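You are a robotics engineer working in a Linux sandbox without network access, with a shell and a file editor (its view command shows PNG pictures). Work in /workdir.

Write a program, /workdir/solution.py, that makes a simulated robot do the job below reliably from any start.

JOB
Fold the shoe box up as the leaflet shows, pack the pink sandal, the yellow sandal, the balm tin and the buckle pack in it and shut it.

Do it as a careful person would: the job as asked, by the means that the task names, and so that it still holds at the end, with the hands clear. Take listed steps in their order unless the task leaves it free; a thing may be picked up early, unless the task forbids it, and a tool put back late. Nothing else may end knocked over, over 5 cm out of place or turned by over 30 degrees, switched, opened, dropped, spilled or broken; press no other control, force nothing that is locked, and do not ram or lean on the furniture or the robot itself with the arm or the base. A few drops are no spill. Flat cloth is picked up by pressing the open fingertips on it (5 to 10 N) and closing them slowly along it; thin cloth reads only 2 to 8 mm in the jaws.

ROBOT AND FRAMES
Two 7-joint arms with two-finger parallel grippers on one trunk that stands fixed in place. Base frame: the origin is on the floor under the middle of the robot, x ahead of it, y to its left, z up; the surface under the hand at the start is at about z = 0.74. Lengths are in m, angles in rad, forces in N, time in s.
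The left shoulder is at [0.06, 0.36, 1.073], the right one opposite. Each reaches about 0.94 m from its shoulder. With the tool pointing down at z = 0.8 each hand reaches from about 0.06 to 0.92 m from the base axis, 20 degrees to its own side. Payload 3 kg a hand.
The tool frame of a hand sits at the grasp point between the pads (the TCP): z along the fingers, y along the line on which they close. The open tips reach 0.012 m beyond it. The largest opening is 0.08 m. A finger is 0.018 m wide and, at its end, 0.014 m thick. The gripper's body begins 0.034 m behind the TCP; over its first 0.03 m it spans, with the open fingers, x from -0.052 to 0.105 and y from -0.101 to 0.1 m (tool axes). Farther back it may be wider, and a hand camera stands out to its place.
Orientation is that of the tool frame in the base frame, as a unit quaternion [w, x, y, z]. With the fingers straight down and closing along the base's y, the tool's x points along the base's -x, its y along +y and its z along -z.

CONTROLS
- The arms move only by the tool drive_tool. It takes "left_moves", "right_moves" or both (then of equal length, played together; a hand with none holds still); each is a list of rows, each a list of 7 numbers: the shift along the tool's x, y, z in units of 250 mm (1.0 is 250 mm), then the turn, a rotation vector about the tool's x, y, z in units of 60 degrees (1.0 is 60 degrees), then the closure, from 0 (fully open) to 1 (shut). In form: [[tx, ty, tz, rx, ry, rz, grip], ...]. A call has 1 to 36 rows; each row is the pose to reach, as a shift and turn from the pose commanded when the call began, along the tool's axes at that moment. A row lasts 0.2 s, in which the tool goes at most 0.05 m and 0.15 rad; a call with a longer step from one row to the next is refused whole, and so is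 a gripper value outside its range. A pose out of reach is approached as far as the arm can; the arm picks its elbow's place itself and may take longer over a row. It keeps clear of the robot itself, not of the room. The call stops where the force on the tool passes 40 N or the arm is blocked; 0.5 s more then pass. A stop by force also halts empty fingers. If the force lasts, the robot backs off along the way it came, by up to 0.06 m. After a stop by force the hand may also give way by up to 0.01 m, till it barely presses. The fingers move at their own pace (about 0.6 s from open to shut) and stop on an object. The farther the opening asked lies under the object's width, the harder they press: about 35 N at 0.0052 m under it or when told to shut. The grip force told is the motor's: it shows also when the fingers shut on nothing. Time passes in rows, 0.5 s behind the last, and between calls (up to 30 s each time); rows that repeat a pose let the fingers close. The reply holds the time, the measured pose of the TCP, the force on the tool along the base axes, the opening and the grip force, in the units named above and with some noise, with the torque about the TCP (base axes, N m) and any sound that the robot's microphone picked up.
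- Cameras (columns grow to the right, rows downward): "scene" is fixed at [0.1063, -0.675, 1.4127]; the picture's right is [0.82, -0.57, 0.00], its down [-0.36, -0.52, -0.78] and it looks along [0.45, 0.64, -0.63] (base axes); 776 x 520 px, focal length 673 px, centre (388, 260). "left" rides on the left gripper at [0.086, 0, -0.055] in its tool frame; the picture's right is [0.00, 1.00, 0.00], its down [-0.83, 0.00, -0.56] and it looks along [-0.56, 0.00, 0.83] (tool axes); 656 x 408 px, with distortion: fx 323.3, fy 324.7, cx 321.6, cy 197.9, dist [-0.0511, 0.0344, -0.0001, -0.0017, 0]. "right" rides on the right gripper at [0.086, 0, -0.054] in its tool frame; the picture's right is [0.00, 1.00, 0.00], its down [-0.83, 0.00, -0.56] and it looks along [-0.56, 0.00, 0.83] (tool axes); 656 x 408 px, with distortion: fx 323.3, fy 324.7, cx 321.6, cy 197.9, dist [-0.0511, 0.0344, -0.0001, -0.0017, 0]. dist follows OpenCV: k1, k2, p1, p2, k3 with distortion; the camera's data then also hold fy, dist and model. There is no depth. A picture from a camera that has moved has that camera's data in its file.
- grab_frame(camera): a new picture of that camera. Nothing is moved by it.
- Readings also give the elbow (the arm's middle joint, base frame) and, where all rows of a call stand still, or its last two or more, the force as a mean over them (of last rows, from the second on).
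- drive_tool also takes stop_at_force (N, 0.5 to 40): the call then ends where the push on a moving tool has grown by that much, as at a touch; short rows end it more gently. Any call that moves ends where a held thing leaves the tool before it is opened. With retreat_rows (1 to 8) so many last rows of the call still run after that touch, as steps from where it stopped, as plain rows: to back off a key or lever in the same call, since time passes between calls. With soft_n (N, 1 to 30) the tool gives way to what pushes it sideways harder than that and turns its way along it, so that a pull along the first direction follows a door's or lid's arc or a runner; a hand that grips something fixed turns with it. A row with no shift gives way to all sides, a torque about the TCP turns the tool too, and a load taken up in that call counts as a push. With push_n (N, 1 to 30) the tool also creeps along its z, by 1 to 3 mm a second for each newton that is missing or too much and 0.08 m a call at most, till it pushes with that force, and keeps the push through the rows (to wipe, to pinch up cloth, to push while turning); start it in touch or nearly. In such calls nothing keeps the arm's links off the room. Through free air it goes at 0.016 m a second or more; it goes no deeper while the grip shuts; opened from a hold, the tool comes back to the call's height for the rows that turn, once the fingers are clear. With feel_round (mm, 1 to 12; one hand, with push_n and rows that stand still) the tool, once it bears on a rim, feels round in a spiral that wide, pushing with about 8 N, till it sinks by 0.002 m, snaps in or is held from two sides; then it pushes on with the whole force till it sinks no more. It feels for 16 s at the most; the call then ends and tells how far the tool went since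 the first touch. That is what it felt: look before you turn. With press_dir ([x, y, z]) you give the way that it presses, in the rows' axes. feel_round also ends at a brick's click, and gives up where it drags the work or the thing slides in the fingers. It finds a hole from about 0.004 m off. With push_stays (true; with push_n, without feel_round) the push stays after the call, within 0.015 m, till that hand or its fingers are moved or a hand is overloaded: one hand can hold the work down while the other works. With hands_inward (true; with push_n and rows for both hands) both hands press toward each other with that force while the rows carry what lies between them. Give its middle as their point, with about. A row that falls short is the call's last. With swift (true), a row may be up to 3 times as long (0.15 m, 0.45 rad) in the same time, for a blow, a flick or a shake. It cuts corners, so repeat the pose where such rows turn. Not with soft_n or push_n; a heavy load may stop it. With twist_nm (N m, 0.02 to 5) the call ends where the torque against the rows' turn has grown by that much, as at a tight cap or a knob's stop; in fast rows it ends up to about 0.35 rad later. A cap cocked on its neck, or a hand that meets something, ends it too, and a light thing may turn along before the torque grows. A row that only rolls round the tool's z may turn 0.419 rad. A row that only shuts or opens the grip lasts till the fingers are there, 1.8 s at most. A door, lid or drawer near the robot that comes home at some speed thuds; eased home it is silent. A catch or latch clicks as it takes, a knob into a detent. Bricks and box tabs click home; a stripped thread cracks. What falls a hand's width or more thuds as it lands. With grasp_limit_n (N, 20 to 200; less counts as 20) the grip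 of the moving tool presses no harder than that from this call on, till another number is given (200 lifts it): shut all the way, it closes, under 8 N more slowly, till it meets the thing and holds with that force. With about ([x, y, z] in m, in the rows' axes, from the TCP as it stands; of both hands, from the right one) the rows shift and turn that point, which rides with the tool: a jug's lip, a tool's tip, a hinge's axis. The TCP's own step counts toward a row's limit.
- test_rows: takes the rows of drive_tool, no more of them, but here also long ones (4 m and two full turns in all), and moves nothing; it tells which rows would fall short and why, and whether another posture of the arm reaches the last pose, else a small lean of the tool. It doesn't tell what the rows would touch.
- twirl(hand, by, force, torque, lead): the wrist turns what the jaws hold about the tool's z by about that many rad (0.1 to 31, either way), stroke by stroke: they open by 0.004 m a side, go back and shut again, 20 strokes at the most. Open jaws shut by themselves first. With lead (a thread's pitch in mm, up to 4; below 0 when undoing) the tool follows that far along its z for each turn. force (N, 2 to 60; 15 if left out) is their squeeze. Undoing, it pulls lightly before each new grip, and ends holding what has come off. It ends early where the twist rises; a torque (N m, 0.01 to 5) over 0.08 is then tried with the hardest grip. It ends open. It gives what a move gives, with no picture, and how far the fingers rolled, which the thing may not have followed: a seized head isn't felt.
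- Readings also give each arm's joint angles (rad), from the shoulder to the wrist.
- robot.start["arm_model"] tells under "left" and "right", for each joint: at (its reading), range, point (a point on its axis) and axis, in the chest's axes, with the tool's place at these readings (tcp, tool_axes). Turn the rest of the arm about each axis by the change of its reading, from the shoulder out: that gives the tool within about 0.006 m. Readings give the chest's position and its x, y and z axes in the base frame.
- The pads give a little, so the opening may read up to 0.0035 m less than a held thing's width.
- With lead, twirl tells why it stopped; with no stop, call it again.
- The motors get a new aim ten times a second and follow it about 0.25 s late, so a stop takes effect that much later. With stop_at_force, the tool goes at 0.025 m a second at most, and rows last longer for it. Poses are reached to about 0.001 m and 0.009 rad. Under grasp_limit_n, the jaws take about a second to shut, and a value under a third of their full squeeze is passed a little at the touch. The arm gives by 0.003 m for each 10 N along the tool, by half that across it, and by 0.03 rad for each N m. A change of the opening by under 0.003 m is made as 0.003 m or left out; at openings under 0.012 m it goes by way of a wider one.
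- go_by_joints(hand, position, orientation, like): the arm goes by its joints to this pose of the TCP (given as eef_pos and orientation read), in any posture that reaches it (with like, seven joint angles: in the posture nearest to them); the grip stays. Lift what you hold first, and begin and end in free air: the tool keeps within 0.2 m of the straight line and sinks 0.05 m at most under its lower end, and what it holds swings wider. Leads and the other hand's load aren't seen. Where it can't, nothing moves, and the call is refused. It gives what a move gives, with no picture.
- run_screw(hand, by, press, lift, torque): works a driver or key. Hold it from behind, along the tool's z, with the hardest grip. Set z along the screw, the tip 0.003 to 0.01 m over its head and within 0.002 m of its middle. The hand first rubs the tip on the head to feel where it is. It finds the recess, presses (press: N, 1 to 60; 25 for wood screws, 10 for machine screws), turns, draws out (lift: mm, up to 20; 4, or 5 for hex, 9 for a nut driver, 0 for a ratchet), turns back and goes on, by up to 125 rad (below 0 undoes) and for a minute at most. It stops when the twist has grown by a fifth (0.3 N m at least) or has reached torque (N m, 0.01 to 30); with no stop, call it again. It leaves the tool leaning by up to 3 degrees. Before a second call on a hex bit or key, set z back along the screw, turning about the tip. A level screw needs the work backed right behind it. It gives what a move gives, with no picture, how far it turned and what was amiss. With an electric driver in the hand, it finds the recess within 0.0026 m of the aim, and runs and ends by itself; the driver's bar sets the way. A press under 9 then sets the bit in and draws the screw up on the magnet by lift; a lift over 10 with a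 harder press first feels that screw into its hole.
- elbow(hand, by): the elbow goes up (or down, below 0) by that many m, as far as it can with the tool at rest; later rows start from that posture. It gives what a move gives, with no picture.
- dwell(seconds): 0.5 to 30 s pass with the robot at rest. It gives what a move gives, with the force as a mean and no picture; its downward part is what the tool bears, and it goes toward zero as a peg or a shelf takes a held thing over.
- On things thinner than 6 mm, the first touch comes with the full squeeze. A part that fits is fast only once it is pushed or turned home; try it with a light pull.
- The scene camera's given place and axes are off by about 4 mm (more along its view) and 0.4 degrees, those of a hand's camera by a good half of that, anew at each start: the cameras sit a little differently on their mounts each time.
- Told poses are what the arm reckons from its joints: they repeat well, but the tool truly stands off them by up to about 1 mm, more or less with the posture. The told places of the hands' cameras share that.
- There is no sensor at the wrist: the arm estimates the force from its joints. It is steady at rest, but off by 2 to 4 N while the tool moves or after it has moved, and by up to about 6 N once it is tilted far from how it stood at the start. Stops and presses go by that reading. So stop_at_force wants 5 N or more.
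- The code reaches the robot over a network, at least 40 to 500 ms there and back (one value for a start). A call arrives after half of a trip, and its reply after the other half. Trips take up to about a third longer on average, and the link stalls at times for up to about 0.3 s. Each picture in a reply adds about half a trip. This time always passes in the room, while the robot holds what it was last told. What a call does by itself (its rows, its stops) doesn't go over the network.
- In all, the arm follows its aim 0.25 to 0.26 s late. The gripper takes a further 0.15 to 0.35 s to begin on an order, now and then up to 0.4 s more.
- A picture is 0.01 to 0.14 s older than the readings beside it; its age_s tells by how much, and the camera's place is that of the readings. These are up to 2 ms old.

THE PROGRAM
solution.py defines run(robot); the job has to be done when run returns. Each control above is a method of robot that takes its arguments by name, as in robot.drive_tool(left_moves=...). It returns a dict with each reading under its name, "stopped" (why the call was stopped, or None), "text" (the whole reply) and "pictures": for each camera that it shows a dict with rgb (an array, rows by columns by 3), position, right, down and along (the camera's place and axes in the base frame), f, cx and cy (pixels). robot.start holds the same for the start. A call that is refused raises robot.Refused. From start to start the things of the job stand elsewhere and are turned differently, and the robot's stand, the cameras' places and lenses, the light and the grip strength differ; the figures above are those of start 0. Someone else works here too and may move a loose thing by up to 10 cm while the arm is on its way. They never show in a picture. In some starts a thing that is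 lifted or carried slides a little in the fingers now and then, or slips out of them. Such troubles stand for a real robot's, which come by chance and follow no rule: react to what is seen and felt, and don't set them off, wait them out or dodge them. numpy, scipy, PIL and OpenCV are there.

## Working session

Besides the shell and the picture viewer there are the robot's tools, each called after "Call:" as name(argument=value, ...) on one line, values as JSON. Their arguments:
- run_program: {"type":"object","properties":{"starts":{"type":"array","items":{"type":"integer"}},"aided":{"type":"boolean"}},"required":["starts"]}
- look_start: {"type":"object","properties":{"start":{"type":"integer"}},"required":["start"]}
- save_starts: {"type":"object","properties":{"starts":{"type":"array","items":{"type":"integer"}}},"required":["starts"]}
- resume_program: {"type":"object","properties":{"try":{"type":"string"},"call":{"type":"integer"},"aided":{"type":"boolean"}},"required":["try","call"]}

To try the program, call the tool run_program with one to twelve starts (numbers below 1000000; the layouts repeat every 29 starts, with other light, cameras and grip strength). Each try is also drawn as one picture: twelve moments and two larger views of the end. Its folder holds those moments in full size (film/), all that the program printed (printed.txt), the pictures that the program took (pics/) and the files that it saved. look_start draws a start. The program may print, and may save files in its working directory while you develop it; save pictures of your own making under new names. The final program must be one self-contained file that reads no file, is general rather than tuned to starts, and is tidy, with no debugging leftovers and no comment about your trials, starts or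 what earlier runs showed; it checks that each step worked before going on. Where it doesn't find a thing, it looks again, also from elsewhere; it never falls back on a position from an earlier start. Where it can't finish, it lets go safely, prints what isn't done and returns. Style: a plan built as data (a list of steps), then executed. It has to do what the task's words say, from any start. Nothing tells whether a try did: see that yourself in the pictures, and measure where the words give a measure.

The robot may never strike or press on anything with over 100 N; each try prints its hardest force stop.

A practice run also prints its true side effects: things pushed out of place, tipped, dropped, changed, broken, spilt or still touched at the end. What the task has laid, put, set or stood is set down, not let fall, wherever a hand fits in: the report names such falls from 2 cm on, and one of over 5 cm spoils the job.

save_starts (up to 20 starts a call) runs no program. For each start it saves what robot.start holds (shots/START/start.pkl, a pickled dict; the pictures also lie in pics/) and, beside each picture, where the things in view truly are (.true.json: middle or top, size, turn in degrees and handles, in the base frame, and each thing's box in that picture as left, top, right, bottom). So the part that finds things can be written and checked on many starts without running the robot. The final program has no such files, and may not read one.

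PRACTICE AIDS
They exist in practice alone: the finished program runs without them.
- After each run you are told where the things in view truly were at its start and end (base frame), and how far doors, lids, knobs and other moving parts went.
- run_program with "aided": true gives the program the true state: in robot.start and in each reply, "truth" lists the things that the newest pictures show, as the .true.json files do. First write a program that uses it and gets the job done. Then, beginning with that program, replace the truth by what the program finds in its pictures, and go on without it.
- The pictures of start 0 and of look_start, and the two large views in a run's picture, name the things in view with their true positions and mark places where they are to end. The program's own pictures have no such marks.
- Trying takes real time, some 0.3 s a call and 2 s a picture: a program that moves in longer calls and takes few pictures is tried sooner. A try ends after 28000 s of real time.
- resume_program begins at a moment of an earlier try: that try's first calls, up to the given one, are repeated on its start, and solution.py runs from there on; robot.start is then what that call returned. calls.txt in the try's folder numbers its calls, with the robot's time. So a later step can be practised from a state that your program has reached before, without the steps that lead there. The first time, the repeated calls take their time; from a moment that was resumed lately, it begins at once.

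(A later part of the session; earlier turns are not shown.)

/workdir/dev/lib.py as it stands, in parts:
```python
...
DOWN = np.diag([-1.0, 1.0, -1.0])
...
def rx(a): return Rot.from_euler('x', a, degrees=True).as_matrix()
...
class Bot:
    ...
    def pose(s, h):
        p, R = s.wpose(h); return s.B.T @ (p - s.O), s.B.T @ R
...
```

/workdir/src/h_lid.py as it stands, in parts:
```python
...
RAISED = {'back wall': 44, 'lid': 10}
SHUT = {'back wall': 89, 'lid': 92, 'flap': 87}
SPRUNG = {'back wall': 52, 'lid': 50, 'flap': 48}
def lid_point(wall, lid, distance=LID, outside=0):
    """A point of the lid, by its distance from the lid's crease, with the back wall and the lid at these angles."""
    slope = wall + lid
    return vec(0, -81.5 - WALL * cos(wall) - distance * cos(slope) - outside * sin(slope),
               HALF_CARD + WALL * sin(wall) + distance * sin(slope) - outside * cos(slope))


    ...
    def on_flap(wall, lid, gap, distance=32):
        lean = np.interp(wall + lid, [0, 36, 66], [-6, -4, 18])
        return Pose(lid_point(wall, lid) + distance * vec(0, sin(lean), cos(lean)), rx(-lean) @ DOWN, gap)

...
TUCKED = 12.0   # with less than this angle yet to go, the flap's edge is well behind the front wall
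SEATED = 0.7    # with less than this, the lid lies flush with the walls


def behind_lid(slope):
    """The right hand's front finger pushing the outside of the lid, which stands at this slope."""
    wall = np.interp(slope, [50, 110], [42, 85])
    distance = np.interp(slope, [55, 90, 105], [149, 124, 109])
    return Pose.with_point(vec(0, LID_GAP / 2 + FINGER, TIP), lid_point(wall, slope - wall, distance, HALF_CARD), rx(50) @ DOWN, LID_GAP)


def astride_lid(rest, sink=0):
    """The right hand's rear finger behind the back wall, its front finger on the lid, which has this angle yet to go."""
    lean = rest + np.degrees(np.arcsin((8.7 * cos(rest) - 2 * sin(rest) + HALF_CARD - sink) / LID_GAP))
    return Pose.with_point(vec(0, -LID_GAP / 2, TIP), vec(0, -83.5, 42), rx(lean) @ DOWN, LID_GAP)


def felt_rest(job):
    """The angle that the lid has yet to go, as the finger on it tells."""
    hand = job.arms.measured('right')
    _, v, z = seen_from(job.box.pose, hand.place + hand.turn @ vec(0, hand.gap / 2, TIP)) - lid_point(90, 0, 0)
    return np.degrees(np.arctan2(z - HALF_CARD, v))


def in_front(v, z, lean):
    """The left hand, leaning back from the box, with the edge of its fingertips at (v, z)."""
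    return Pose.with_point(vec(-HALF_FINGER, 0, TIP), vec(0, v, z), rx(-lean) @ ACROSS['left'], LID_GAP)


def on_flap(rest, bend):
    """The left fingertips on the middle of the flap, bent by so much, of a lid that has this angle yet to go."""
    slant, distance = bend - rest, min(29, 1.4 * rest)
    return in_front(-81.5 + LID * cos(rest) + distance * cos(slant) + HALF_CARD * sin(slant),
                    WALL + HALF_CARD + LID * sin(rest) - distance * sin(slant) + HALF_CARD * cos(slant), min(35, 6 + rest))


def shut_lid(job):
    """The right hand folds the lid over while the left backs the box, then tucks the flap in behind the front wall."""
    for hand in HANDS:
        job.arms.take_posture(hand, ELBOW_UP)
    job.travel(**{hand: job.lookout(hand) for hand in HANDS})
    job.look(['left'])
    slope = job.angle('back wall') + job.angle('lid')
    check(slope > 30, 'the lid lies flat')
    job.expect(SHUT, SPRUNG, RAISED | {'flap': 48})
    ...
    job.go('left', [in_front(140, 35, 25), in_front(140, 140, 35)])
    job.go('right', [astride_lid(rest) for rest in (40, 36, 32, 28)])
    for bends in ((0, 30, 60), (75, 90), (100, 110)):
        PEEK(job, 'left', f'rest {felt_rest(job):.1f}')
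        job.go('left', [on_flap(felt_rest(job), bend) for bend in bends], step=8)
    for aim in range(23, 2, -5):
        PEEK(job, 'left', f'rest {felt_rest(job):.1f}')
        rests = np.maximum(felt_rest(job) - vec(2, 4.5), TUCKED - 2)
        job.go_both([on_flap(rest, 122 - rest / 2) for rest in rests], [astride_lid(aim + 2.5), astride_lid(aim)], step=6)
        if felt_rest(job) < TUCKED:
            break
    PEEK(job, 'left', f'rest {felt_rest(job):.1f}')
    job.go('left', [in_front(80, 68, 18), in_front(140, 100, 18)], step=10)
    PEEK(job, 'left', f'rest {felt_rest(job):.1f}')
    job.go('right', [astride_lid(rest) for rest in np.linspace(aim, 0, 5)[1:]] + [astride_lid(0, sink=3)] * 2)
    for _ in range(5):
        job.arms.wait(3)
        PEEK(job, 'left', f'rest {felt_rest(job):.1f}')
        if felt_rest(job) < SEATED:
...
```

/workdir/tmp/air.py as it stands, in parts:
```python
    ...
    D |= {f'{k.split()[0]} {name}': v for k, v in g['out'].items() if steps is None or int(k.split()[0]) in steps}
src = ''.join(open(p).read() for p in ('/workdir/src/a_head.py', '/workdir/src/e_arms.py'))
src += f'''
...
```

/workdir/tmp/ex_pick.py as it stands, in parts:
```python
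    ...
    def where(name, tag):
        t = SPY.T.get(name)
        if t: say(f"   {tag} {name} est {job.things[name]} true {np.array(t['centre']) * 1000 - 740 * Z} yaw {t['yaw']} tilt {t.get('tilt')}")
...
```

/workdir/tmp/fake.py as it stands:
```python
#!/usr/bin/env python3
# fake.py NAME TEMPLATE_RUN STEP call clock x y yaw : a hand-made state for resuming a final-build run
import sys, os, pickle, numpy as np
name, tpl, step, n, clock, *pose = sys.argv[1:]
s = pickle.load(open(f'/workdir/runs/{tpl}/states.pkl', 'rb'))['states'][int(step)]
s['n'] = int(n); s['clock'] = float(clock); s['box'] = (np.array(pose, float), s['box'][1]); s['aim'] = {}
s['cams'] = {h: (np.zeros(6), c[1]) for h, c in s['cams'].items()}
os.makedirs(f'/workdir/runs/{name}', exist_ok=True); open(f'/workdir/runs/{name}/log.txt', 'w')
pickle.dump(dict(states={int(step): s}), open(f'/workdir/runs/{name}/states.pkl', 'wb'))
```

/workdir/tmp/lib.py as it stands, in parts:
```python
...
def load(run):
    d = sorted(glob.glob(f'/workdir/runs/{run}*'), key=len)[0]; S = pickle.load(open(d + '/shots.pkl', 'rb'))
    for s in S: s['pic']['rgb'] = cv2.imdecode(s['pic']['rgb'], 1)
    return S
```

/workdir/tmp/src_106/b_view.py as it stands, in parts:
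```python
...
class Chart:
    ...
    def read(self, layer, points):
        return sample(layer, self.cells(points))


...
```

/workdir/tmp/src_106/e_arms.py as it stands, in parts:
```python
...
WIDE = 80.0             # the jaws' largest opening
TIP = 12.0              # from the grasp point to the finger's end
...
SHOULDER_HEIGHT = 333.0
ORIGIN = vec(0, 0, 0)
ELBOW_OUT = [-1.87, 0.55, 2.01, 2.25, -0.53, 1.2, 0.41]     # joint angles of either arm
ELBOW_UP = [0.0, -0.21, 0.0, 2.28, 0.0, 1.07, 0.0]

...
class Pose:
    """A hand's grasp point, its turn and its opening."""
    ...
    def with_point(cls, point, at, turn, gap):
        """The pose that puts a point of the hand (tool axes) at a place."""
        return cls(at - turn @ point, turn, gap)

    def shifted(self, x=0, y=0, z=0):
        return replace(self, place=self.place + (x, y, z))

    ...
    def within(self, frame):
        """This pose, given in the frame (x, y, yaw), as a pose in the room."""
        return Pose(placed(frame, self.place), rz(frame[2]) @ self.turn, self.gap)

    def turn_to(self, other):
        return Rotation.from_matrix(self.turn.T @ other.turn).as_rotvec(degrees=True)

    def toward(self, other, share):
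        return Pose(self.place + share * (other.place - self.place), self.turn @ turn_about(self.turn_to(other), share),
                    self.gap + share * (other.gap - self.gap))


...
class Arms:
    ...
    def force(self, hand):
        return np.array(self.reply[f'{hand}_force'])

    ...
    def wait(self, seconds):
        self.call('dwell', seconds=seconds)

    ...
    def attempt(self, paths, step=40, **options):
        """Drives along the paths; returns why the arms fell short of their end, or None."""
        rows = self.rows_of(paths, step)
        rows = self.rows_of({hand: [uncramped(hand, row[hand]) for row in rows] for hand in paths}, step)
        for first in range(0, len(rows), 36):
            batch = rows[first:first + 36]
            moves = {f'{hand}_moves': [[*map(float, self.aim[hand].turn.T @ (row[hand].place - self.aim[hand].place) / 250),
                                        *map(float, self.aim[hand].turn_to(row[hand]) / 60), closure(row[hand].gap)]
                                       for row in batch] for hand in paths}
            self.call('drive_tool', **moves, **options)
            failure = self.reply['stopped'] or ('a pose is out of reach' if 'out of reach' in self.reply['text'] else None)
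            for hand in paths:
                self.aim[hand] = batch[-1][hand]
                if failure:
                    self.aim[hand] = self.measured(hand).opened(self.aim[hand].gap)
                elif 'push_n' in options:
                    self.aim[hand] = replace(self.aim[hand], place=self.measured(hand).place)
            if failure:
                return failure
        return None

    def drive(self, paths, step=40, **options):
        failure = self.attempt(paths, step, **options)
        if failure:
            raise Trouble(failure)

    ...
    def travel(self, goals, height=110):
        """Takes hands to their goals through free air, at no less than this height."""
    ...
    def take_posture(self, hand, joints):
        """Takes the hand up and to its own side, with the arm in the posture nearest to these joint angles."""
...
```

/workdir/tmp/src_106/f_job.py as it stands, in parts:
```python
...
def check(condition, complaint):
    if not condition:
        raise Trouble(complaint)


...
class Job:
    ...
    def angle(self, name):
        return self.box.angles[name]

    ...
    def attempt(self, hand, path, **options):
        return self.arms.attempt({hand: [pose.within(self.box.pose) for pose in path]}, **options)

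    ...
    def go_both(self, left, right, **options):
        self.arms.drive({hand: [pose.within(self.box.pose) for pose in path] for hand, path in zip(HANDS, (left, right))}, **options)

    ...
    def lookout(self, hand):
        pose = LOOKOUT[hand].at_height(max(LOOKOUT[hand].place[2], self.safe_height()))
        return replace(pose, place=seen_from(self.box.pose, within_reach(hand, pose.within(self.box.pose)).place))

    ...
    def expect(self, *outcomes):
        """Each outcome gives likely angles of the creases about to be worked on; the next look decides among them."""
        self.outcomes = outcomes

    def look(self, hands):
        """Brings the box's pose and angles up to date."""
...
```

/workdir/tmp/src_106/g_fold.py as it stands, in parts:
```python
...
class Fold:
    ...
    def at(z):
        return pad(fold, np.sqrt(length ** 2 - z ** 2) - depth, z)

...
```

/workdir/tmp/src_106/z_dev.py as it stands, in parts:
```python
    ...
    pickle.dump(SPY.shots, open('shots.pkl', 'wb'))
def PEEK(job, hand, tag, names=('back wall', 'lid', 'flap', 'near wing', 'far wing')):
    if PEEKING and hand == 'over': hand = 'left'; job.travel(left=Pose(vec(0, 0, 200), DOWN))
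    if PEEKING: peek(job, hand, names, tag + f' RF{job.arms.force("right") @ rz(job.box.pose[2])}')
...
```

Call:
resume_program(try="106_start127", call=641, aided=true)

```text
start 127: the program ran to its end; ended at 1555 s after 3 calls; force stops 0; side effects: bx box lid is still touched; bx box flap is still touched; picture: runs/108_start127/film.png
truly, at the start (base frame, m): shoe box middle [0.462, 0.055, 0.741], turned 178.0 degrees; pink sandal middle [0.517, 0.427, 0.76], turned -114.0 degrees; shoe box inside top [0.462, 0.054, 0.743], turned 178.0 degrees; yellow sandal middle [0.423, -0.35, 0.76], turned -34.0 degrees; balm tin middle [0.572, 0.31, 0.75], turned 46.0 degrees; buckle pack middle [0.677, -0.214, 0.751], turned -113.0 degrees; shoe box left lid wing middle [0.576, -0.159, 0.741], turned to 0.0 degrees (shut 90.0, open 0.0); shoe box left back ear middle [0.589, -0.055, 0.741], turned to 0.0 degrees (shut 90.0, open 0.0); shoe box lid middle [0.455, -0.152, 0.741], turned to 0.0 degrees (shut 90.0, open 0.0); box leaflet middle [0.762, 0.11, 0.873], turned -96.0 degrees; shoe box lid flap middle [0.452, -0.248, 0.741], turned to 0.0 degrees (shut 90.0, open 0.0); shoe box left side middle [0.593, 0.051, 0.741], turned to 0.0 degrees (shut 90.0, open 0.0); shoe box back wall middle [0.458, -0.051, 0.741], turned to -0.0 degrees (shut 90.0, open 0.0); shoe box inner wall middle [0.467, 0.217, 0.741], turned to -0.0 degrees (shut 90.0, open 0.0); shoe box left front ear middle [0.596, 0.158, 0.741], turned to -0.0 degrees (shut 90.0, open 0.0); shoe box wall top middle [0.466, 0.189, 0.741], turned to -0.0 degrees (shut 90.0, open 0.0)
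truly, at the end (base frame, m): shoe box middle [0.441, 0.122, 0.741], turned 177.0 degrees; pink sandal middle [0.507, 0.12, 0.763], turned 85.0 degrees; shoe box inside top [0.441, 0.121, 0.743], turned 177.0 degrees; yellow sandal middle [0.378, 0.127, 0.763], turned 85.0 degrees; balm tin middle [0.441, 0.098, 0.753], turned -16.0 degrees; buckle pack middle [0.442, 0.153, 0.754], turned -93.0 degrees; shoe box lid flap middle [0.443, 0.156, 0.89], turned to 64.9 degrees (shut 90.0, open 0.0); shoe box lid middle [0.439, 0.083, 0.843], turned to 58.8 degrees (shut 90.0, open 0.0); shoe box back wall middle [0.437, 0.035, 0.765], turned to 76.3 degrees (shut 90.0, open 0.0); shoe box wall top middle [0.445, 0.2, 0.791], turned to 89.7 degrees (shut 90.0, open 0.0); shoe box front wall middle [0.445, 0.204, 0.766], turned to 89.7 degrees (shut 90.0, open 0.0); shoe box left back ear middle [0.517, 0.048, 0.765], turned to 106.7 degrees (shut 90.0, open 0.0); shoe box right back ear middle [0.358, 0.056, 0.765], turned to 108.1 degrees (shut 90.0, open 0.0); shoe box right lid wing middle [0.345, 0.102, 0.833], turned to 111.6 degrees (shut 90.0, open 0.0); shoe box left lid wing middle [0.535, 0.094, 0.833], turned to 110.0 degrees (shut 90.0, open 0.0); shoe box right side middle [0.335, 0.127, 0.766], turned to 91.6 degrees (shut 90.0, open 0.0)
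truly, parts that move: shoe box left lid wing turns from 90 (shut) to 0 (open) degrees: 0 at the start, 0 to 110 on the way, 110 at the end; shoe box left back ear turns from 90 (shut) to 0 (open) degrees: 0 at the start, 0 to 109.6 on the way, 106.7 at the end; shoe box lid turns from 90 (shut) to 0 (open) degrees: 0 at the start, 0 to 81 on the way, 58.8 at the end; shoe box lid flap turns from 90 (shut) to 0 (open) degrees: 0 at the start, 0 to 114.2 on the way, 64.9 at the end; shoe box left side turns from 90 (shut) to 0 (open) degrees: 0 at the start, 0 to 90.8 on the way, 90.8 at the end; shoe box back wall turns from 90 (shut) to 0 (open) degrees: -0 at the start, -0 to 90.5 on the way, 76.3 at the end; shoe box inner wall turns from 90 (shut) to 0 (open) degrees: -0 at the start, -0 to 89.5 on the way, 89.5 at the end; shoe box left front ear turns from 90 (shut) to 0 (open) degrees: -0 at the start, -0 to -0 on the way, -0 at the end
clock: 1553.2
left_eef_pos: [0.4411, 0.1641, 0.851]
left_orientation: [0.207, 0.689, 0.661, -0.215]
left_force: [-1.6, -1.2, 1.7]
left_moment: [0.29, -0.21, -0.02]
left_finger_gap: 0.0588
left_gripper_force: 0.0
left_joint angles: [0.56, 0.124, -0.183, 2.608, 1.307, 0.613, -2.412]
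left_elbow: [0.1691, 0.309, 1.3771]
right_eef_pos: [0.4369, 0.0305, 0.8235]
right_orientation: [0.008, 0.018, 0.965, 0.261]
right_force: [-1.6, -7.4, 33.0]
right_moment: [1.79, -0.07, 0.09]
right_finger_gap: 0.0602
right_gripper_force: 6.2
right_joint angles: [0.763, 0.4, 0.073, 2.286, 1.456, 0.304, -0.524]
right_elbow: [0.2, -0.2179, 1.332]
left joints allow a turn about the tool's z of: [1.222, -4.363]
right joints allow a turn about the tool's z of: [2.443, -5.236]
chest position: [-0.0004, -0.0001, 1.073]
chest axes: [[1.0, 0.0, 0.0005], [0.0, 1.0, 0.0002], [-0.0005, -0.0002, 1.0]]
shoe box lid flap [0.443, 0.156, 0.89] 65.1
shoe box lid [0.439, 0.083, 0.843] 58.7
shoe box back wall [0.437, 0.035, 0.765] 76.3
shoe box wall top [0.445, 0.2, 0.791] 89.7
```

```bash
cd /workdir && python3 tmp/fake.py f127b 105_start112 27 621 1504.7 439.6 81.4 -1.4 && python3 - <<'EOF'
import pickle
p='/workdir/runs/f127b/states.pkl'; d=pickle.load(open(p,'rb')); s=d['states'][27]
s['rest']['outcomes']=({'back wall': 89, 'lid': 92, 'flap': 87},{'back wall': 52, 'lid': 50, 'flap': 48},{'back wall': 44, 'lid': 10,'flap':48})
pickle.dump(d,open(p,'wb'))
EOF
sed -i "s/def PEEK(job, hand, tag, names=('back wall', 'lid', 'flap', 'near wing', 'far wing'))/def PEEK(job, hand, tag, names=('back wall', 'lid', 'flap', 'near wing', 'near back ear'))/" src/z_dev.py; ./build.py from=f127b:27 peek=1
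```

```text
resume f127b call 621
```

Call:
resume_program(try="106_start127", call=621, aided=true)

```text
start 127: the program ran to its end; ended at 2174 s after 340 calls; force stops 0; side effects: none; picture: runs/109_start127/film.png
truly, at the start (base frame, m): shoe box middle [0.462, 0.055, 0.741], turned 178.0 degrees; pink sandal middle [0.517, 0.427, 0.76], turned -114.0 degrees; shoe box inside top [0.462, 0.054, 0.743], turned 178.0 degrees; yellow sandal middle [0.423, -0.35, 0.76], turned -34.0 degrees; balm tin middle [0.572, 0.31, 0.75], turned 46.0 degrees; buckle pack middle [0.677, -0.214, 0.751], turned -113.0 degrees; shoe box left lid wing middle [0.576, -0.159, 0.741], turned to 0.0 degrees (shut 90.0, open 0.0); shoe box left back ear middle [0.589, -0.055, 0.741], turned to 0.0 degrees (shut 90.0, open 0.0); shoe box lid middle [0.455, -0.152, 0.741], turned to 0.0 degrees (shut 90.0, open 0.0); box leaflet middle [0.762, 0.11, 0.873], turned -96.0 degrees; shoe box lid flap middle [0.452, -0.248, 0.741], turned to 0.0 degrees (shut 90.0, open 0.0); shoe box left side middle [0.593, 0.051, 0.741], turned to 0.0 degrees (shut 90.0, open 0.0); shoe box back wall middle [0.458, -0.051, 0.741], turned to -0.0 degrees (shut 90.0, open 0.0); shoe box inner wall middle [0.467, 0.217, 0.741], turned to -0.0 degrees (shut 90.0, open 0.0); shoe box left front ear middle [0.596, 0.158, 0.741], turned to -0.0 degrees (shut 90.0, open 0.0); shoe box wall top middle [0.466, 0.189, 0.741], turned to -0.0 degrees (shut 90.0, open 0.0)
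truly, at the end (base frame, m): shoe box middle [0.446, 0.122, 0.741], turned 179.0 degrees; shoe box wall top middle [0.447, 0.2, 0.791], turned to 89.0 degrees (shut 90.0, open 0.0); shoe box lid flap middle [0.446, 0.192, 0.776], turned to 88.6 degrees (shut 90.0, open 0.0); shoe box front wall middle [0.447, 0.203, 0.766], turned to 89.4 degrees (shut 90.0, open 0.0); shoe box lid middle [0.445, 0.114, 0.793], turned to 90.7 degrees (shut 90.0, open 0.0); shoe box left lid wing middle [0.545, 0.117, 0.775], turned to 98.0 degrees (shut 90.0, open 0.0); shoe box right lid wing middle [0.346, 0.119, 0.775], turned to 97.7 degrees (shut 90.0, open 0.0); shoe box left side middle [0.551, 0.12, 0.766], turned to 91.5 degrees (shut 90.0, open 0.0); shoe box right side middle [0.34, 0.123, 0.766], turned to 91.5 degrees (shut 90.0, open 0.0); shoe box back wall middle [0.444, 0.039, 0.766], turned to 87.3 degrees (shut 90.0, open 0.0); box leaflet middle [0.762, 0.11, 0.873], turned -96.0 degrees
truly, parts that move: shoe box left lid wing turns from 90 (shut) to 0 (open) degrees: 0 at the start, 0 to 98.9 on the way, 98 at the end; shoe box left back ear turns from 90 (shut) to 0 (open) degrees: 0 at the start, 0 to 90.3 on the way, 89.5 at the end; shoe box lid turns from 90 (shut) to 0 (open) degrees: 0 at the start, 0 to 90.7 on the way, 90.7 at the end; shoe box lid flap turns from 90 (shut) to 0 (open) degrees: 0 at the start, 0 to 115 on the way, 88.6 at the end; shoe box left side turns from 90 (shut) to 0 (open) degrees: 0 at the start, 0 to 91.6 on the way, 91.5 at the end; shoe box back wall turns from 90 (shut) to 0 (open) degrees: -0 at the start, -0 to 90.5 on the way, 87.3 at the end; shoe box inner wall turns from 90 (shut) to 0 (open) degrees: -0 at the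 start, -0 to 89.4 on the way, 89.4 at the end; shoe box left front ear turns from 90 (shut) to 0 (open) degrees: -0 at the start, -0 to -0 on the way, -0 at the end
FAILED in step 27, 6 troubles, 695s real
```

```bash
cd /workdir && cat runs/109_start127/notes.txt | cut -c1-200 | sed 's/tilt 0 //; s/   */ /g' | head -50; grep ">>" runs/109_start127/notes.txt
```

```text
27 @621 1505s shut the lid
 629 look0 d[-1.7 12.6] -0.7 err [1.2 2.1] -0.1 bw=22(37) lid=56(42) fla=50(65)
 634 peek1 pushed RF[ 2.6 -2.3 -0.7] at [-0.3 96.4 42.1] F[-2.4 -0.7 0.3] g61.5 box [-1.2 -2.1] bw=60.4 lid=52.6 fla=64.5 nw=98.4 nbe=89.8
 636 peek2 astride RF[ 2.1 -4.5 -0.4] at [-0.5 97.3 42.2] F[-0.5 3.5 -0.5] g61.5 box [-0.3 0.9] bw=87.7 lid=49.1 fla=64.3 nw=98.5 nbe=89.9
 639 peek3 rest 28.6 RF[ 2.2 -2.3 0.2] at [ -0.9 153.3 144.5] F[-1.8 -0.5 -0.9] g61.5 box [-0.4 4.9] bw=84.7 lid=66.3 fla=64.3 nw=98.5 nbe=89.8
 641 peek4 rest 28.9 RF[ 1.9 -2.1 0.3] at [ -0.3 91.4 115.1] F[-0.7 0.9 -1. ] g61.5 box [-0.4 4.9] bw=84.7 lid=66.1 fla=64.3 nw=98.5 nbe=89.8
 643 peek5 rest 29.1 RF[ 1.8 -2.9 0.5] at [ -0.3 81.6 104.9] F[-2.4 2.4 -1.6] g61.5 box [-0.4 4.9] bw=83.7 lid=67.3 fla=90.3 nw=98.5 nbe=89.4
 645 peek6 rest 29.2 RF[ 2.2 -3.8 0.6] at [ -0.4 72.1 101.6] F[-0.5 2.9 -0.2] g61.5 box [-0.4 4.9] bw=83.7 lid=67.2 fla=108.9 nw=98.5 nbe=89.4
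 647 peek7 rest 24.3 RF[ 1.7 -3.4 1.2] at [-0.7 75.8 92.4] F[-1.2 3.9 2.8] g61.5 box [-0.4 3.9] bw=84.6 lid=71.0 fla=108.8 nw=98.3 nbe=89.4
 649 peek8 rest 19.7 RF[ 3.3 -4.2 2.1] at [-1. 76.2 82. ] F[-0.7 2.9 0.3] g61.5 box [-0.4 3.9] bw=85.3 lid=74.7 fla=112.3 nw=98.2 nbe=89.4
 651 peek9 rest 15.5 RF[ 3.2 -4.8 3.4] at [-0.4 77.2 77.7] F[-1.5 2.7 -0.1] g61.5 box [-0.4 3.9] bw=85.9 lid=78.2 fla=113.3 nw=98.1 nbe=89.5
 653 peek10 rest 11.6 RF[ 2.5 -6. 4.7] at [-0.9 78.6 75. ] F[-0.4 4.8 -0.3] g61.5 box [-0.4 3.9] bw=86.4 lid=81.7 fla=114.8 nw=98.0 nbe=89.5
 655 peek11 rest 9.7 RF[ 2.5 -4.2 2.5] at [ -0.6 151.1 108. ] F[-2.6 0.1 -1.3] g61.5 box [-0.4 3.9] bw=86.7 lid=83.4 fla=91.9 nw=98.0 nbe=89.5
 658 peek12 rest 1.3 RF[-0.3 -3.1 7.3] at [ -0.5 151.4 108.2] F[-1.6 -0.4 -1.2] g61.5 box [-0.4 3.9] bw=89.3 lid=88.8 fla=90.9 nw=98.0 nbe=89.6
 661 peek13 rest 1.3 RF[-2. -2. 11.7] at [ -0.6 151.5 108.3] F[-1.4 -1.2 0.7] g61.5 box [-0.4 3.9] bw=89.8 lid=88.4 fla=91.4 nw=98.0 nbe=89.9
 664 peek14 rest 1.3 RF[ 0.4 -3.4 12.1] at [ -0.5 151.4 108.3] F[-0.8 -0.1 0.1] g61.5 box [-0.4 3.9] bw=89.6 lid=88.5 fla=91.2 nw=98.0 nbe=89.6
 667 peek15 rest 1.4 RF[-0.7 -1.3 13.1] at [ -0.6 151.4 108.3] F[-0.7 -0.7 -0.1] g61.5 box [0.6 3.9] bw=89.8 lid=88.4 fla=91.4 nw=98.0 nbe=89.9
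 670 peek16 rest 1.2 RF[-0.4 -2.7 12.4] at [ -0.6 151.4 108.3] F[-0.2 -0.2 0.1] g61.5 box [0.6 3.9] bw=90.5 lid=87.7 fla=92.3 nw=98.0 nbe=90.0
 676 look17 d[1. 5.8] 0.4 err [1.5 1.9] 0.2 bw=87(87) lid=136(91) fla=109(89)
>> shut the lid: the lid rests on something
 685 look19 d[ 0.2 -0.7] 0.2 err [1.6 1.2] 0.4 lid=141(91) fla=109(89)
 689 peek20 pushed RF[ 1.1 -2.2 -0.9] at [-0.1 97.5 41.5] F[-1.4 2.1 1.7] g59.8 box [-1.6 -1.2] bw=87.3 lid=90.7 fla=88.6 nw=97.9 nbe=89.5
 691 peek21 astride RF[ 2. -4.5 -0.6] at [-0.1 98. 41.6] F[-1.3 2.9 1.6] g59.8 box [-0.7 0.8] bw=87.6 lid=90.3 fla=89.0 nw=97.9 nbe=89.5
 694 peek22 rest 28.7 RF[ 1.6 -1.7 -1.4] at [ 0. 154.7 144.2] F[-1.1 -0.2 0. ] g59.8 box [-0.7 2.8] bw=87.3 lid=90.6 fla=88.7 nw=97.9 nbe=89.5
 696 peek23 rest 28.7 RF[ 1.9 -1.7 -1.5] at [ 0.6 92.9 115.3] F[ 0.5 -1.5 -2. ] g59.8 box [-0.7 2.8] bw=87.3 lid=90.5 fla=88.7 nw=97.9 nbe=89.5
 698 peek24 rest 28.8 RF[ 1.9 -1.9 -1.4] at [ -0.1 81.9 103.7] F[-1. 0.5 -0.9] g59.8 box [-0.7 2.8] bw=87.3 lid=90.5 fla=88.7 nw=97.9 nbe=89.5
 700 peek25 rest 28.7 RF[ 1.8 -1.7 -1.5] at [ 0.2 73. 100.7] F[-1.3 0.6 -0.5] g59.8 box [-0.7 2.8] bw=87.3 lid=90.5 fla=88.7 nw=97.9 nbe=89.5
 702 peek26 rest 24.3 RF[ 2.3 -2.1 -1.7] at [ 0.6 75.3 90.8] F[-1.5 -1. 0.1] g59.8 box [-0.7 2.8] bw=87.3 lid=90.5 fla=88.7 nw=97.9 nbe=89.5
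 704 peek27 rest 18.9 RF[ 1.5 -1.7 -1.2] at [ 0.1 76.1 82.1] F[-1.6 -0.3 0. ] g59.8 box [-0.7 2.8] bw=87.3 lid=90.5 fla=88.7 nw=97.9 nbe=89.5
 706 peek28 rest 14.5 RF[ 2. -1.1 -2.3] at [ 0.4 77.1 76.7] F[ 0.1 0.4 -0.3] g59.8 box [-0.7 2.8] bw=87.3 lid=90.5 fla=88.7 nw=97.9 nbe=89.5
 708 peek29 rest 9.0 RF[ 2.4 -1.9 -2.4] at [ 0.5 78.8 72.5] F[-0.7 -0.1 0.2] g59.8 box [-0.8 3.8] bw=87.3 lid=90.5 fla=88.7 nw=97.9 nbe=89.5
 710 peek30 rest 9.2 RF[ 2.2 -1.6 -2.2] at [ -0.2 152.6 107.8] F[-0.9 0.4 0.1] g59.8 box [-0.8 3.8] bw=87.3 lid=90.5 fla=88.7 nw=97.9 nbe=89.5
 713 peek31 rest 1.6 RF[ 1.2 -2.7 5. ] at [ -0.1 152.3 109. ] F[-0.6 1. 0.6] g59.8 box [-0.8 3.8] bw=88.9 lid=89.1 fla=90.5 nw=97.9 nbe=89.6
 716 peek32 rest 1.4 RF[-0.8 -2.8 9.3] at [ -0.2 152.4 109. ] F[-0.6 1. 0.3] g59.8 box [-0.8 3.8] bw=90.2 lid=87.9 fla=92.0 nw=97.9 nbe=89.9
 719 peek33 rest 1.5 RF[-0.7 -0.4 10.1] at [ -0.2 152.5 109. ] F[-1.8 0.1 0.4] g59.8 box [-0.8 3.8] bw=90.3 lid=87.8 fla=92.1 nw=97.9 nbe=89.9
 722 peek34 rest 1.2 RF[ 1.2 -2.7 9.8] at [ -0.2 152.3 109. ] F[-2.1 0.9 -1.8] g59.8 box [0.2 4.9] bw=88.1 lid=90.1 fla=89.4 nw=97.9 nbe=89.5
 725 peek35 rest 1.3 RF[-1.6 -2.8 9.7] at [ -0.2 152.4 109. ] F[-2.9 -0.8 -2.1] g59.8 box [0.2 4.9] bw=90.1 lid=88.0 fla=91.8 nw=97.9 nbe=89.7
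 731 look36 d[1.8 7.2] 0.4 err [0.6 2.3] -0.2 bw=85(87) lid=94(91) fla=56(89)
>> shut the lid: the lid rests on something
 743 look38 d[ 0.9 -0.7] 0.0 err [1.5 1.6] -0.2 fla=56(89)
 747 peek39 pushed RF[ 2.3 -2.9 -1.8] at [ 0.4 98.3 41.8] F[-0.9 -0.5 1. ] g59.8 box [-1.5 -1.6] bw=87.3 lid=90.7 fla=88.6 nw=97.9 nbe=89.5
 749 peek40 astride RF[ 1.6 -3.5 -0.7] at [ 0.4 98.4 41.8] F[-0.8 0.2 1. ] g59.8 box [-1.5 1.4] bw=87.3 lid=90.6 fla=88.6 nw=97.9 nbe=89.5
 752 peek41 rest 29.5 RF[ 0.9 -2.3 -1.3] at [ 0.5 154.8 144.5] F[-0.1 -0.6 0.7] g59.8 box [-1.5 2.4] bw=87.3 lid=90.6 fla=88.6 nw=97.9 nbe=89.5
 754 peek42 rest 29.8 RF[ 1. -2.1 -1.3] at [ 1. 92.1 116.8] F[-0.8 0.3 1.4] g59.8 box [-1.5 2.4] bw=87.3 lid=90.6 fla=88.6 nw=97.9 nbe=89.5
 756 peek43 rest 29.8 RF[ 0.9 -1.9 -1.2] at [ 1. 81.6 106.8] F[-0.4 0.9 0.6] g59.8 box [-1.5 2.4] bw=87.3 lid=90.6 fla=88.6 nw=97.9 nbe=89.5
 758 peek44 rest 29.8 RF[ 1.1 -1.9 -1.2] at [ 0.4 72.5 102.5] F[-1.4 -1.2 -1.1] g59.8 box [-1.5 2.4] bw=87.3 lid=90.6 fla=88.6 nw=97.9 nbe=89.5
 760 peek45 rest 24.5 RF[ 1.2 -0.9 -1.2] at [ 0.6 75.9 92.5] F[-0.9 -0.2 0.1] g59.8 box [-1.5 2.4] bw=87.3 lid=90.6 fla=88.6 nw=97.9 nbe=89.5
 762 peek46 rest 19.7 RF[ 1.8 -3.1 -1. ] at [ 1.2 76.5 81.2] F[-0.5 -1.9 0.2] g59.8 box [-1.5 2.4] bw=87.3 lid=90.6 fla=88.6 nw=97.9 nbe=89.5
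 764 peek47 rest 14.7 RF[ 1.7 -2. -0.5] at [ 0.4 77.5 76.6] F[-1.5 0.6 0.6] g59.8 box [-1.5 2.4] bw=87.3 lid=90.6 fla=88.6 nw=97.9 nbe=89.5
 766 peek48 rest 9.5 RF[ 2. -2.1 -0.8] at [ 0.8 78.4 72.1] F[-0.5 0.2 0.6] g59.8 box [-1.5 2.4] bw=87.3 lid=90.6 fla=88.6 nw=97.9 nbe=89.5
>> shut the lid: the lid rests on something
>> shut the lid: the lid rests on something
>> shut the lid: the lid rests on something
>> shut the lid: the lid rests on something
>> shut the lid: the lid rests on something
>> shut the lid: the lid rests on something
```

```bash
cd /workdir && cat tmp/lib.py | head -20; cat > tmp/wing.py <<'EOF'
import glob, numpy as np
exec(''.join(open(p).read() for p in sorted(glob.glob('/workdir/src/[a-i]_*.py'))))
BW, LD = np.meshgrid(np.arange(20, 90.6, .5), np.arange(0, 100, .5), indexing='ij')
HV, HZ = -81.5 - WALL * cos(BW), 1.5 + WALL * sin(BW); SL = BW + LD
def free(pose):
    ok = np.ones_like(BW, bool)
    for s in (-1, 1):
        pts = [(0, s * (pose.gap / 2 + t), TIP - d) for t in (0, 14) for d in np.arange(0, 40, 2)] + [(0, s * (pose.gap / 2 + t), TIP) for t in (3.5, 7, 10.5)]
        for p in pts:
            _, v, z = pose.place + pose.turn @ vec(*p)
            # outside of wall: beyond its plane ; outside of the lid
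            dw = -(v + 81.5) * sin(BW) - (z - 1.5) * cos(BW) - 1.5
            dl = -(v - HV) * sin(SL) - (z - HZ) * cos(SL) - 1.5
            ok &= (dw > -0.7) | (dl > -0.7)
    return ok
WING = vec((4.8, 0), (7.3, 7.5), (13.3, 17), (26.8, 28.5), (50.3, 41.2), (130, 41.2))
def clearance(bw, ld):
    s = bw + ld; h = lid_point(bw, ld, 0)[1:]
    P = h + WING[:, :1] * vec(-cos(s), sin(s)) + WING[:, 1:] * vec(sin(s), cos(s))
    Q = np.vstack([np.linspace(a, b, 20) for a, b in zip(P, P[1:])]); Q = Q[(Q[:, 0] > -80) & (Q[:, 0] < -77)]
    return Q[:, 1].min() - 48.7 if len(Q) else 99
def body(p): return min((p.place + p.turn @ vec(0, y, -34))[2] for y in (-101, 100))
def sim(path, rest, k=1, show=False):
    out = []
    for a, b in zip(path, path[1:]):
        for t in np.linspace(0, 1, 8)[1:]:
            p = a.toward(b, t); E = np.where(free(p), (BW - rest[0]) ** 2 + k * (LD - rest[1]) ** 2, 1e9); i = np.unravel_index(E.argmin(), E.shape)
            out.append((BW[i], LD[i], clearance(BW[i], LD[i]), body(p)))
    out = np.array(out); j = out[:, 2].argmin()
    return f'min clr {out[j, 2]:.1f} at {out[j, :2]} body {out[:, 3].min():.0f} end {out[-1, :2]}'
def astr(rest, gap=60, z=42):
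    lean = rest + np.degrees(np.arcsin(((50.7 - z) * cos(rest) - 2 * sin(rest) + HALF_CARD) / gap))
    return Pose.with_point(vec(0, -gap / 2, TIP), vec(0, -83.5, z), rx(lean) @ DOWN, gap)
if __name__ == '__main__':
    paths = {'old A': [behind_lid(s) for s in (50, 75, 105)] + [astr(45).shifted(y=-28), astr(45)], 'old B': [astr(45).shifted(y=-y) for y in (100, 28, 0)]}
    for r, g in ((55, 60), (55, 80), (58, 80), (52, 70)):
        paths[f'B {r} {g}'] = [astr(r, g).shifted(y=-y) for y in (110, 28, 0)] + [astr(45)]
        paths[f'A {r} {g}'] = [behind_lid(s) for s in (50, 75, 105)] + [astr(r, g).shifted(y=-28), astr(r, g), astr(45)]
    for n, p in paths.items():
        print(n)
        for rest, k in (((40, 12), 2), ((37, 42), 1), ((52, 50), 1), ((52, 55), 0.7)): print('   ', rest, sim(p, rest, k))
EOF
python3 tmp/wing.py
```

```text
import glob, pickle, cv2, numpy as np, sys
S = {}
exec(''.join(open(p).read() for p in sorted(glob.glob('/workdir/src/[a-y]_*.py'))).replace('@dataclass', '@dataclass'), globals())
np.set_printoptions(suppress=True, precision=1, linewidth=200)
def load(run):
    d = sorted(glob.glob(f'/workdir/runs/{run}*'), key=len)[0]; S = pickle.load(open(d + '/shots.pkl', 'rb'))
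    for s in S: s['pic']['rgb'] = cv2.imdecode(s['pic']['rgb'], 1)
    return S
old A
    (40, 12) min clr 5.3 at [90.5 43.5] body 16 end [90.5 43.5]
    (37, 42) min clr -3.6 at [68.  65.5] body 16 end [88.5 47. ]
    (52, 50) min clr -2.3 at [70.5 62. ] body 16 end [88.5 50. ]
    (52, 55) min clr -4.2 at [64. 68.] body 16 end [88.5 55. ]
old B
    (40, 12) min clr 5.3 at [90.5 43.5] body 16 end [90.5 43.5]
    (37, 42) min clr -3.6 at [68.  65.5] body 16 end [88.5 47. ]
    (52, 50) min clr -2.3 at [70.5 62. ] body 16 end [88.5 50. ]
    (52, 55) min clr -4.2 at [64. 68.] body 16 end [88.5 55. ]
B 55 60
    (40, 12) min clr 5.2 at [90.5 42. ] body 4 end [90.5 43.5]
    (37, 42) min clr -0.5 at [63.5 59.5] body 4 end [88.5 47. ]
    (52, 50) min clr -0.4 at [67.5 57. ] body 4 end [88.5 50. ]
    (52, 55) min clr -0.8 at [62.5 61. ] body 4 end [88.5 55. ]
A 55 60
    (40, 12) min clr 5.2 at [90.5 42. ] body 4 end [90.5 43.5]
    (37, 42) min clr -0.5 at [63.5 59.5] body 4 end [88.5 47. ]
    (52, 50) min clr -0.4 at [67.5 57. ] body 4 end [88.5 50. ]
    (52, 55) min clr -0.8 at [62.5 61. ] body 4 end [88.5 55. ]
B 55 80
    (40, 12) min clr 5.2 at [90.5 42. ] body 14 end [90.5 43.5]
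    (37, 42) min clr -0.7 at [63.5 60. ] body 14 end [88.5 47. ]
    (52, 50) min clr -0.7 at [63.5 60. ] body 14 end [88.5 50. ]
    (52, 55) min clr -1.3 at [62.5 61.5] body 14 end [88.5 55. ]
A 55 80
    (40, 12) min clr 5.2 at [90.5 42. ] body 14 end [90.5 43.5]
    (37, 42) min clr -0.7 at [63.5 60. ] body 14 end [88.5 47. ]
    (52, 50) min clr -0.7 at [63.5 60. ] body 14 end [88.5 50. ]
    (52, 55) min clr -1.3 at [62.5 61.5] body 14 end [88.5 55. ]
B 58 80
    (40, 12) min clr 5.2 at [90.5 41.5] body 11 end [90.5 43.5]
    (37, 42) min clr 0.2 at [63. 58.] body 11 end [88.5 47. ]
    (52, 50) min clr 0.2 at [63. 58.] body 11 end [88.5 50. ]
    (52, 55) min clr -0.0 at [58.5 61.5] body 11 end [88.5 55. ]
A 58 80
    (40, 12) min clr 5.2 at [90.5 41.5] body 11 end [90.5 43.5]
    (37, 42) min clr 0.2 at [63. 58.] body 11 end [88.5 47. ]
    (52, 50) min clr 0.2 at [63. 58.] body 11 end [88.5 50. ]
    (52, 55) min clr -0.0 at [58.5 61.5] body 11 end [88.5 55. ]
B 52 70
    (40, 12) min clr 5.2 at [90.5 42.5] body 13 end [90.5 43.5]
    (37, 42) min clr -1.7 at [63.5 62.5] body 13 end [88.5 47. ]
    (52, 50) min clr -1.5 at [67.5 60. ] body 13 end [88.5 50. ]
    (52, 55) min clr -2.3 at [62.5 64. ] body 13 end [88.5 55. ]
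A 52 70
    (40, 12) min clr 5.2 at [90.5 42.5] body 13 end [90.5 43.5]
    (37, 42) min clr -1.7 at [63.5 62.5] body 13 end [88.5 47. ]
    (52, 50) min clr -1.5 at [67.5 60. ] body 13 end [88.5 50. ]
    (52, 55) min clr -2.3 at [62.5 64. ] body 13 end [88.5 55. ]
```

```bash
cd /workdir && cat > tmp/wing2.py <<'EOF'
import sys; sys.path.insert(0, '/workdir/tmp')
from wing import *
def rear(v, z, lean, gap=80): return Pose.with_point(vec(0, -gap / 2, TIP), vec(0, v, z), rx(lean) @ DOWN, gap)
for name, mid in {
  'a': [rear(-170, 50, 66), rear(-102, 50, 66), rear(-89, 45, 58)],
  'b': [rear(-170, 48, 64), rear(-100, 48, 64), rear(-87, 44, 58)],
  'c': [rear(-170, 47, 62), rear(-98, 47, 62), rear(-83.5, 43, 56)],
  'd': [rear(-170, 47, 63), rear(-98, 47, 63)],
  'e': [rear(-170, 46, 62), rear(-90, 46, 62)],
  'f': [rear(-170, 48, 66), rear(-95, 48, 66)],
  }.items():
    print(name)
    for rest, k in (((40, 12), 2), ((37, 42), 1), ((52, 50), 1), ((52, 55), 0.7)): print('   ', rest, sim(mid + [astr(45)], rest, k))
print(astr(58, 80).turn_to(Pose(ORIGIN, DOWN)), astr(45).turn_to(Pose(ORIGIN, DOWN)))
EOF
python3 tmp/wing2.py
```

```text
a
    (40, 12) min clr 5.3 at [90.5 41. ] body 13 end [90.5 43.5]
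    (37, 42) min clr 2.9 at [83.  44.5] body 13 end [88.5 47. ]
    (52, 50) min clr 1.7 at [77. 50.] body 13 end [88.5 50. ]
    (52, 55) min clr 0.2 at [71. 55.] body 13 end [88.5 55. ]
b
    (40, 12) min clr 5.2 at [90.5 41.5] body 13 end [90.5 43.5]
    (37, 42) min clr 2.6 at [56.  58.5] body 13 end [88.5 47. ]
    (52, 50) min clr 1.7 at [77. 50.] body 13 end [88.5 50. ]
    (52, 55) min clr -0.5 at [68.5 57. ] body 13 end [88.5 55. ]
c
    (40, 12) min clr 5.2 at [90.5 42.5] body 15 end [90.5 43.5]
    (37, 42) min clr 1.4 at [58.5 58.5] body 15 end [88.5 47. ]
    (52, 50) min clr 1.6 at [78. 50.] body 15 end [88.5 50. ]
    (52, 55) min clr 0.2 at [71.5 55. ] body 15 end [88.5 55. ]
d
    (40, 12) min clr 5.3 at [90.5 43.5] body 14 end [90.5 43.5]
    (37, 42) min clr 2.2 at [58.5 57.5] body 14 end [88.5 47. ]
    (52, 50) min clr 1.6 at [77.5 50. ] body 14 end [88.5 50. ]
    (52, 55) min clr 0.2 at [73. 55.] body 14 end [88.5 55. ]
e
    (40, 12) min clr 5.3 at [90.5 43.5] body 14 end [90.5 43.5]
    (37, 42) min clr 1.7 at [67.  51.5] body 14 end [88.5 47. ]
    (52, 50) min clr 1.7 at [67.  51.5] body 14 end [88.5 50. ]
    (52, 55) min clr 0.4 at [67. 55.] body 14 end [88.5 55. ]
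f
    (40, 12) min clr 5.3 at [90.5 43.5] body 11 end [90.5 43.5]
    (37, 42) min clr 2.8 at [83.5 45.5] body 11 end [88.5 47. ]
    (52, 50) min clr 1.6 at [78. 50.] body 11 end [88.5 50. ]
    (52, 55) min clr 0.2 at [75. 55.] body 11 end [88.5 55. ]
[61.16304528  0.          0.        ] [50.96726585  0.          0.        ]
```

```bash
cd /workdir && grep -n "go_both" src/*.py | cut -c1-120; python3 - <<'EOF'
p='src/h_lid.py'; s=open(p).read()
def sub(a, b):
    global s
    assert s.count(a) == 1, a
    s = s.replace(a, b)
sub("""SEATED = 0.7    # with less than this, the lid lies flush with the walls
""", """FLUSH = 0.7     # with less than this, the lid lies flush with the walls
SEATED = 2.5    # with less than this, it lies as low as its wings let it
# The rear finger pushes the back wall up ahead of the lid, so that the wings pass over the back ears.
AT_LID_CREASE = Pose.with_point(vec(0, -WIDE / 2, TIP), vec(0, -98, 47), rx(63) @ DOWN, WIDE)
""")
sub("min(35, 6 + rest))", "min(35, 15 + rest))")
a = s.index('def shut_lid(job):')
s = s[:a] + '''def fold_lid_over(job):
    """The right hand folds the lid most of the way over, while the left backs the box."""
    slope = job.angle('back wall') + job.angle('lid')
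    check(slope > 30, 'the lid lies flat')
    if slope < 85:
        push = [behind_lid(slope) for slope in np.linspace(min(50, slope - 5), 100, 11)]
    else:
        push = [AT_LID_CREASE.shifted(y=-y) for y in range(90, 20, -10)]
    job.travel(left=in_front(100, 80, 25), right=push[0].shifted(y=-60, z=30))
    job.go('left', [in_front(95, 35, 25), in_front(84, 35, 25)])
    job.go('right', [push[0].shifted(y=-15)] + push)
    PEEK(job, 'left', 'pushed')
    job.go('right', [AT_LID_CREASE.shifted(y=-15), AT_LID_CREASE, astride_lid(45)], step=8)
    PEEK(job, 'left', 'astride')
    job.go('left', [in_front(140, 35, 25), in_front(140, 140, 35)])
    job.go('right', [astride_lid(rest) for rest in (40, 36, 32, 28)])
    check(job.arms.force('right')[2] < 12, 'the lid has caught on something')


def tuck_flap(job):
    """The left hand keeps the flap bent in while the right lowers the lid; returns the angle that the right aims at."""
    for bends in ((0, 30, 60), (75, 90), (100, 110)):
        PEEK(job, 'left', f'rest {felt_rest(job):.1f}')
        job.go('left', [on_flap(felt_rest(job), bend) for bend in bends], step=8)
    for aim in range(23, 2, -5):
        PEEK(job, 'left', f'rest {felt_rest(job):.1f}')
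        rests = np.maximum(felt_rest(job) - vec(2, 4.5), TUCKED - 2)
        failure = job.attempt_both([on_flap(rest, 122 - rest / 2) for rest in rests], [astride_lid(aim + 2.5), astride_lid(aim)], step=6)
        check(failure in (None, OUT_OF_REACH), failure)
        if felt_rest(job) < TUCKED:
            break
    check(felt_rest(job) < TUCKED + 1, 'the flap does not go in behind the front wall')
    PEEK(job, 'left', f'rest {felt_rest(job):.1f}')
    job.go('left', [in_front(80, 68, 25), in_front(140, 100, 25)], step=10)
    PEEK(job, 'left', f'rest {felt_rest(job):.1f}')
    return aim


def press_lid_home(job, aim):
    """The right hand presses the lid down and leaves; returns the angle that the lid has yet to go."""
    job.go('right', [astride_lid(rest) for rest in np.linspace(aim, 0, 5)[1:]] + [astride_lid(0, sink=3)] * 2)
    for _ in range(5):
        job.arms.wait(3)
        PEEK(job, 'left', f'rest {felt_rest(job):.1f}')
        if felt_rest(job) < FLUSH:
            break
        job.go('right', [astride_lid(7)] * 2 + [astride_lid(0, sink=6)] * 2)
    rest = felt_rest(job)
    job.go('right', [astride_lid(0).shifted(y=-5, z=5), astride_lid(0).shifted(y=-40, z=20), astride_lid(0).shifted(y=-90, z=60)])
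    return rest


def shut_lid(job):
    """Folds the lid over, tucks its flap in behind the front wall, presses it home and sees that it stays shut."""
    for hand in HANDS:
        job.arms.take_posture(hand, ELBOW_UP)
    job.travel(**{hand: job.lookout(hand) for hand in HANDS})
    job.look(['left'])
    job.expect(SHUT, SPRUNG, RAISED | {'flap': 48})
    fold_lid_over(job)
    rest = press_lid_home(job, tuck_flap(job))
    job.box.angles |= SPRUNG
    job.travel(**{hand: job.lookout(hand) for hand in HANDS})
    job.look(HANDS)
    check(rest < SEATED, 'the lid rests on something')
    check(job.angle('back wall') + job.angle('lid') > 173, 'the lid has sprung open')
'''
open(p,'w').write(s)
p='src/e_arms.py'; s=open(p).read()
sub("('a pose is out of reach' if", "(OUT_OF_REACH if")
sub("ORIGIN = vec(0, 0, 0)\n", "ORIGIN = vec(0, 0, 0)\nOUT_OF_REACH = 'a pose is out of reach'\n")
open(p,'w').write(s)
EOF
grep -n -B3 -A3 "go_both" src/g_fold.py
```

```text
src/f_job.py:87:    def go_both(self, left, right, **options):
src/g_fold.py:90:    job.go_both(*pads((8, 15), (8, 5), (8, 2), (5, 1.5), (2, 1.5), (1, 1.5)))
src/g_fold.py:92:        job.go_both(*pads((-depth, 1.5)))
src/h_lid.py:128:        job.go_both([on_flap(rest, 122 - rest / 2) for rest in rests], [astride_lid(aim + 2.5), astride
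src/z_dev.py:21:                while fn.f_code.co_name in ('call', 'attempt', 'drive', 'go', 'travel', 'lift', 'wait', 
87-    job.travel(**LOOKOUT)
88-    job.look(HANDS)
89-    job.travel(**{hand: path[0] for hand, path in zip(HANDS, pads((8, 60)))})
90:    job.go_both(*pads((8, 15), (8, 5), (8, 2), (5, 1.5), (2, 1.5), (1, 1.5)))
91-    for depth in (0.5, 1.3, 2.1, 2.9):
92:        job.go_both(*pads((-depth, 1.5)))
93-        if (job.arms.force('left') - job.arms.force('right')) @ rz(job.box.pose[2]) @ Y > 6:
94-            break
95-    return {hand: path[0] for hand, path in zip(HANDS, pads((-depth, 1.5)))}
```

```bash
cd /workdir && python3 - <<'EOF'
def sub(a, b):
    global s
    assert s.count(a) == 1, a
    s = s.replace(a, b)
p='src/h_lid.py'; s=open(p).read()
sub("""        failure = job.attempt_both([on_flap(rest, 122 - rest / 2) for rest in rests], [astride_lid(aim + 2.5), astride_lid(aim)], step=6)
        check(failure in (None, OUT_OF_REACH), failure)
""", """        job.go_both([on_flap(rest, 122 - rest / 2) for rest in rests], [astride_lid(aim + 2.5), astride_lid(aim)],
                    tolerated=OUT_OF_REACH, step=6)
""")
open(p,'w').write(s)
p='src/f_job.py'; s=open(p).read()
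sub("""    def go_both(self, left, right, **options):
        self.arms.drive({hand: [pose.within(self.box.pose) for pose in path] for hand, path in zip(HANDS, (left, right))}, **options)
""", """    def go_both(self, left, right, tolerated=None, **options):
        paths = {hand: [pose.within(self.box.pose) for pose in path] for hand, path in zip(HANDS, (left, right))}
        failure = self.arms.attempt(paths, **options)
        check(failure in (None, tolerated), failure)
""")
open(p,'w').write(s)
EOF
./build.py from=f127b:27 peek=1
```

```text
resume f127b call 621
```

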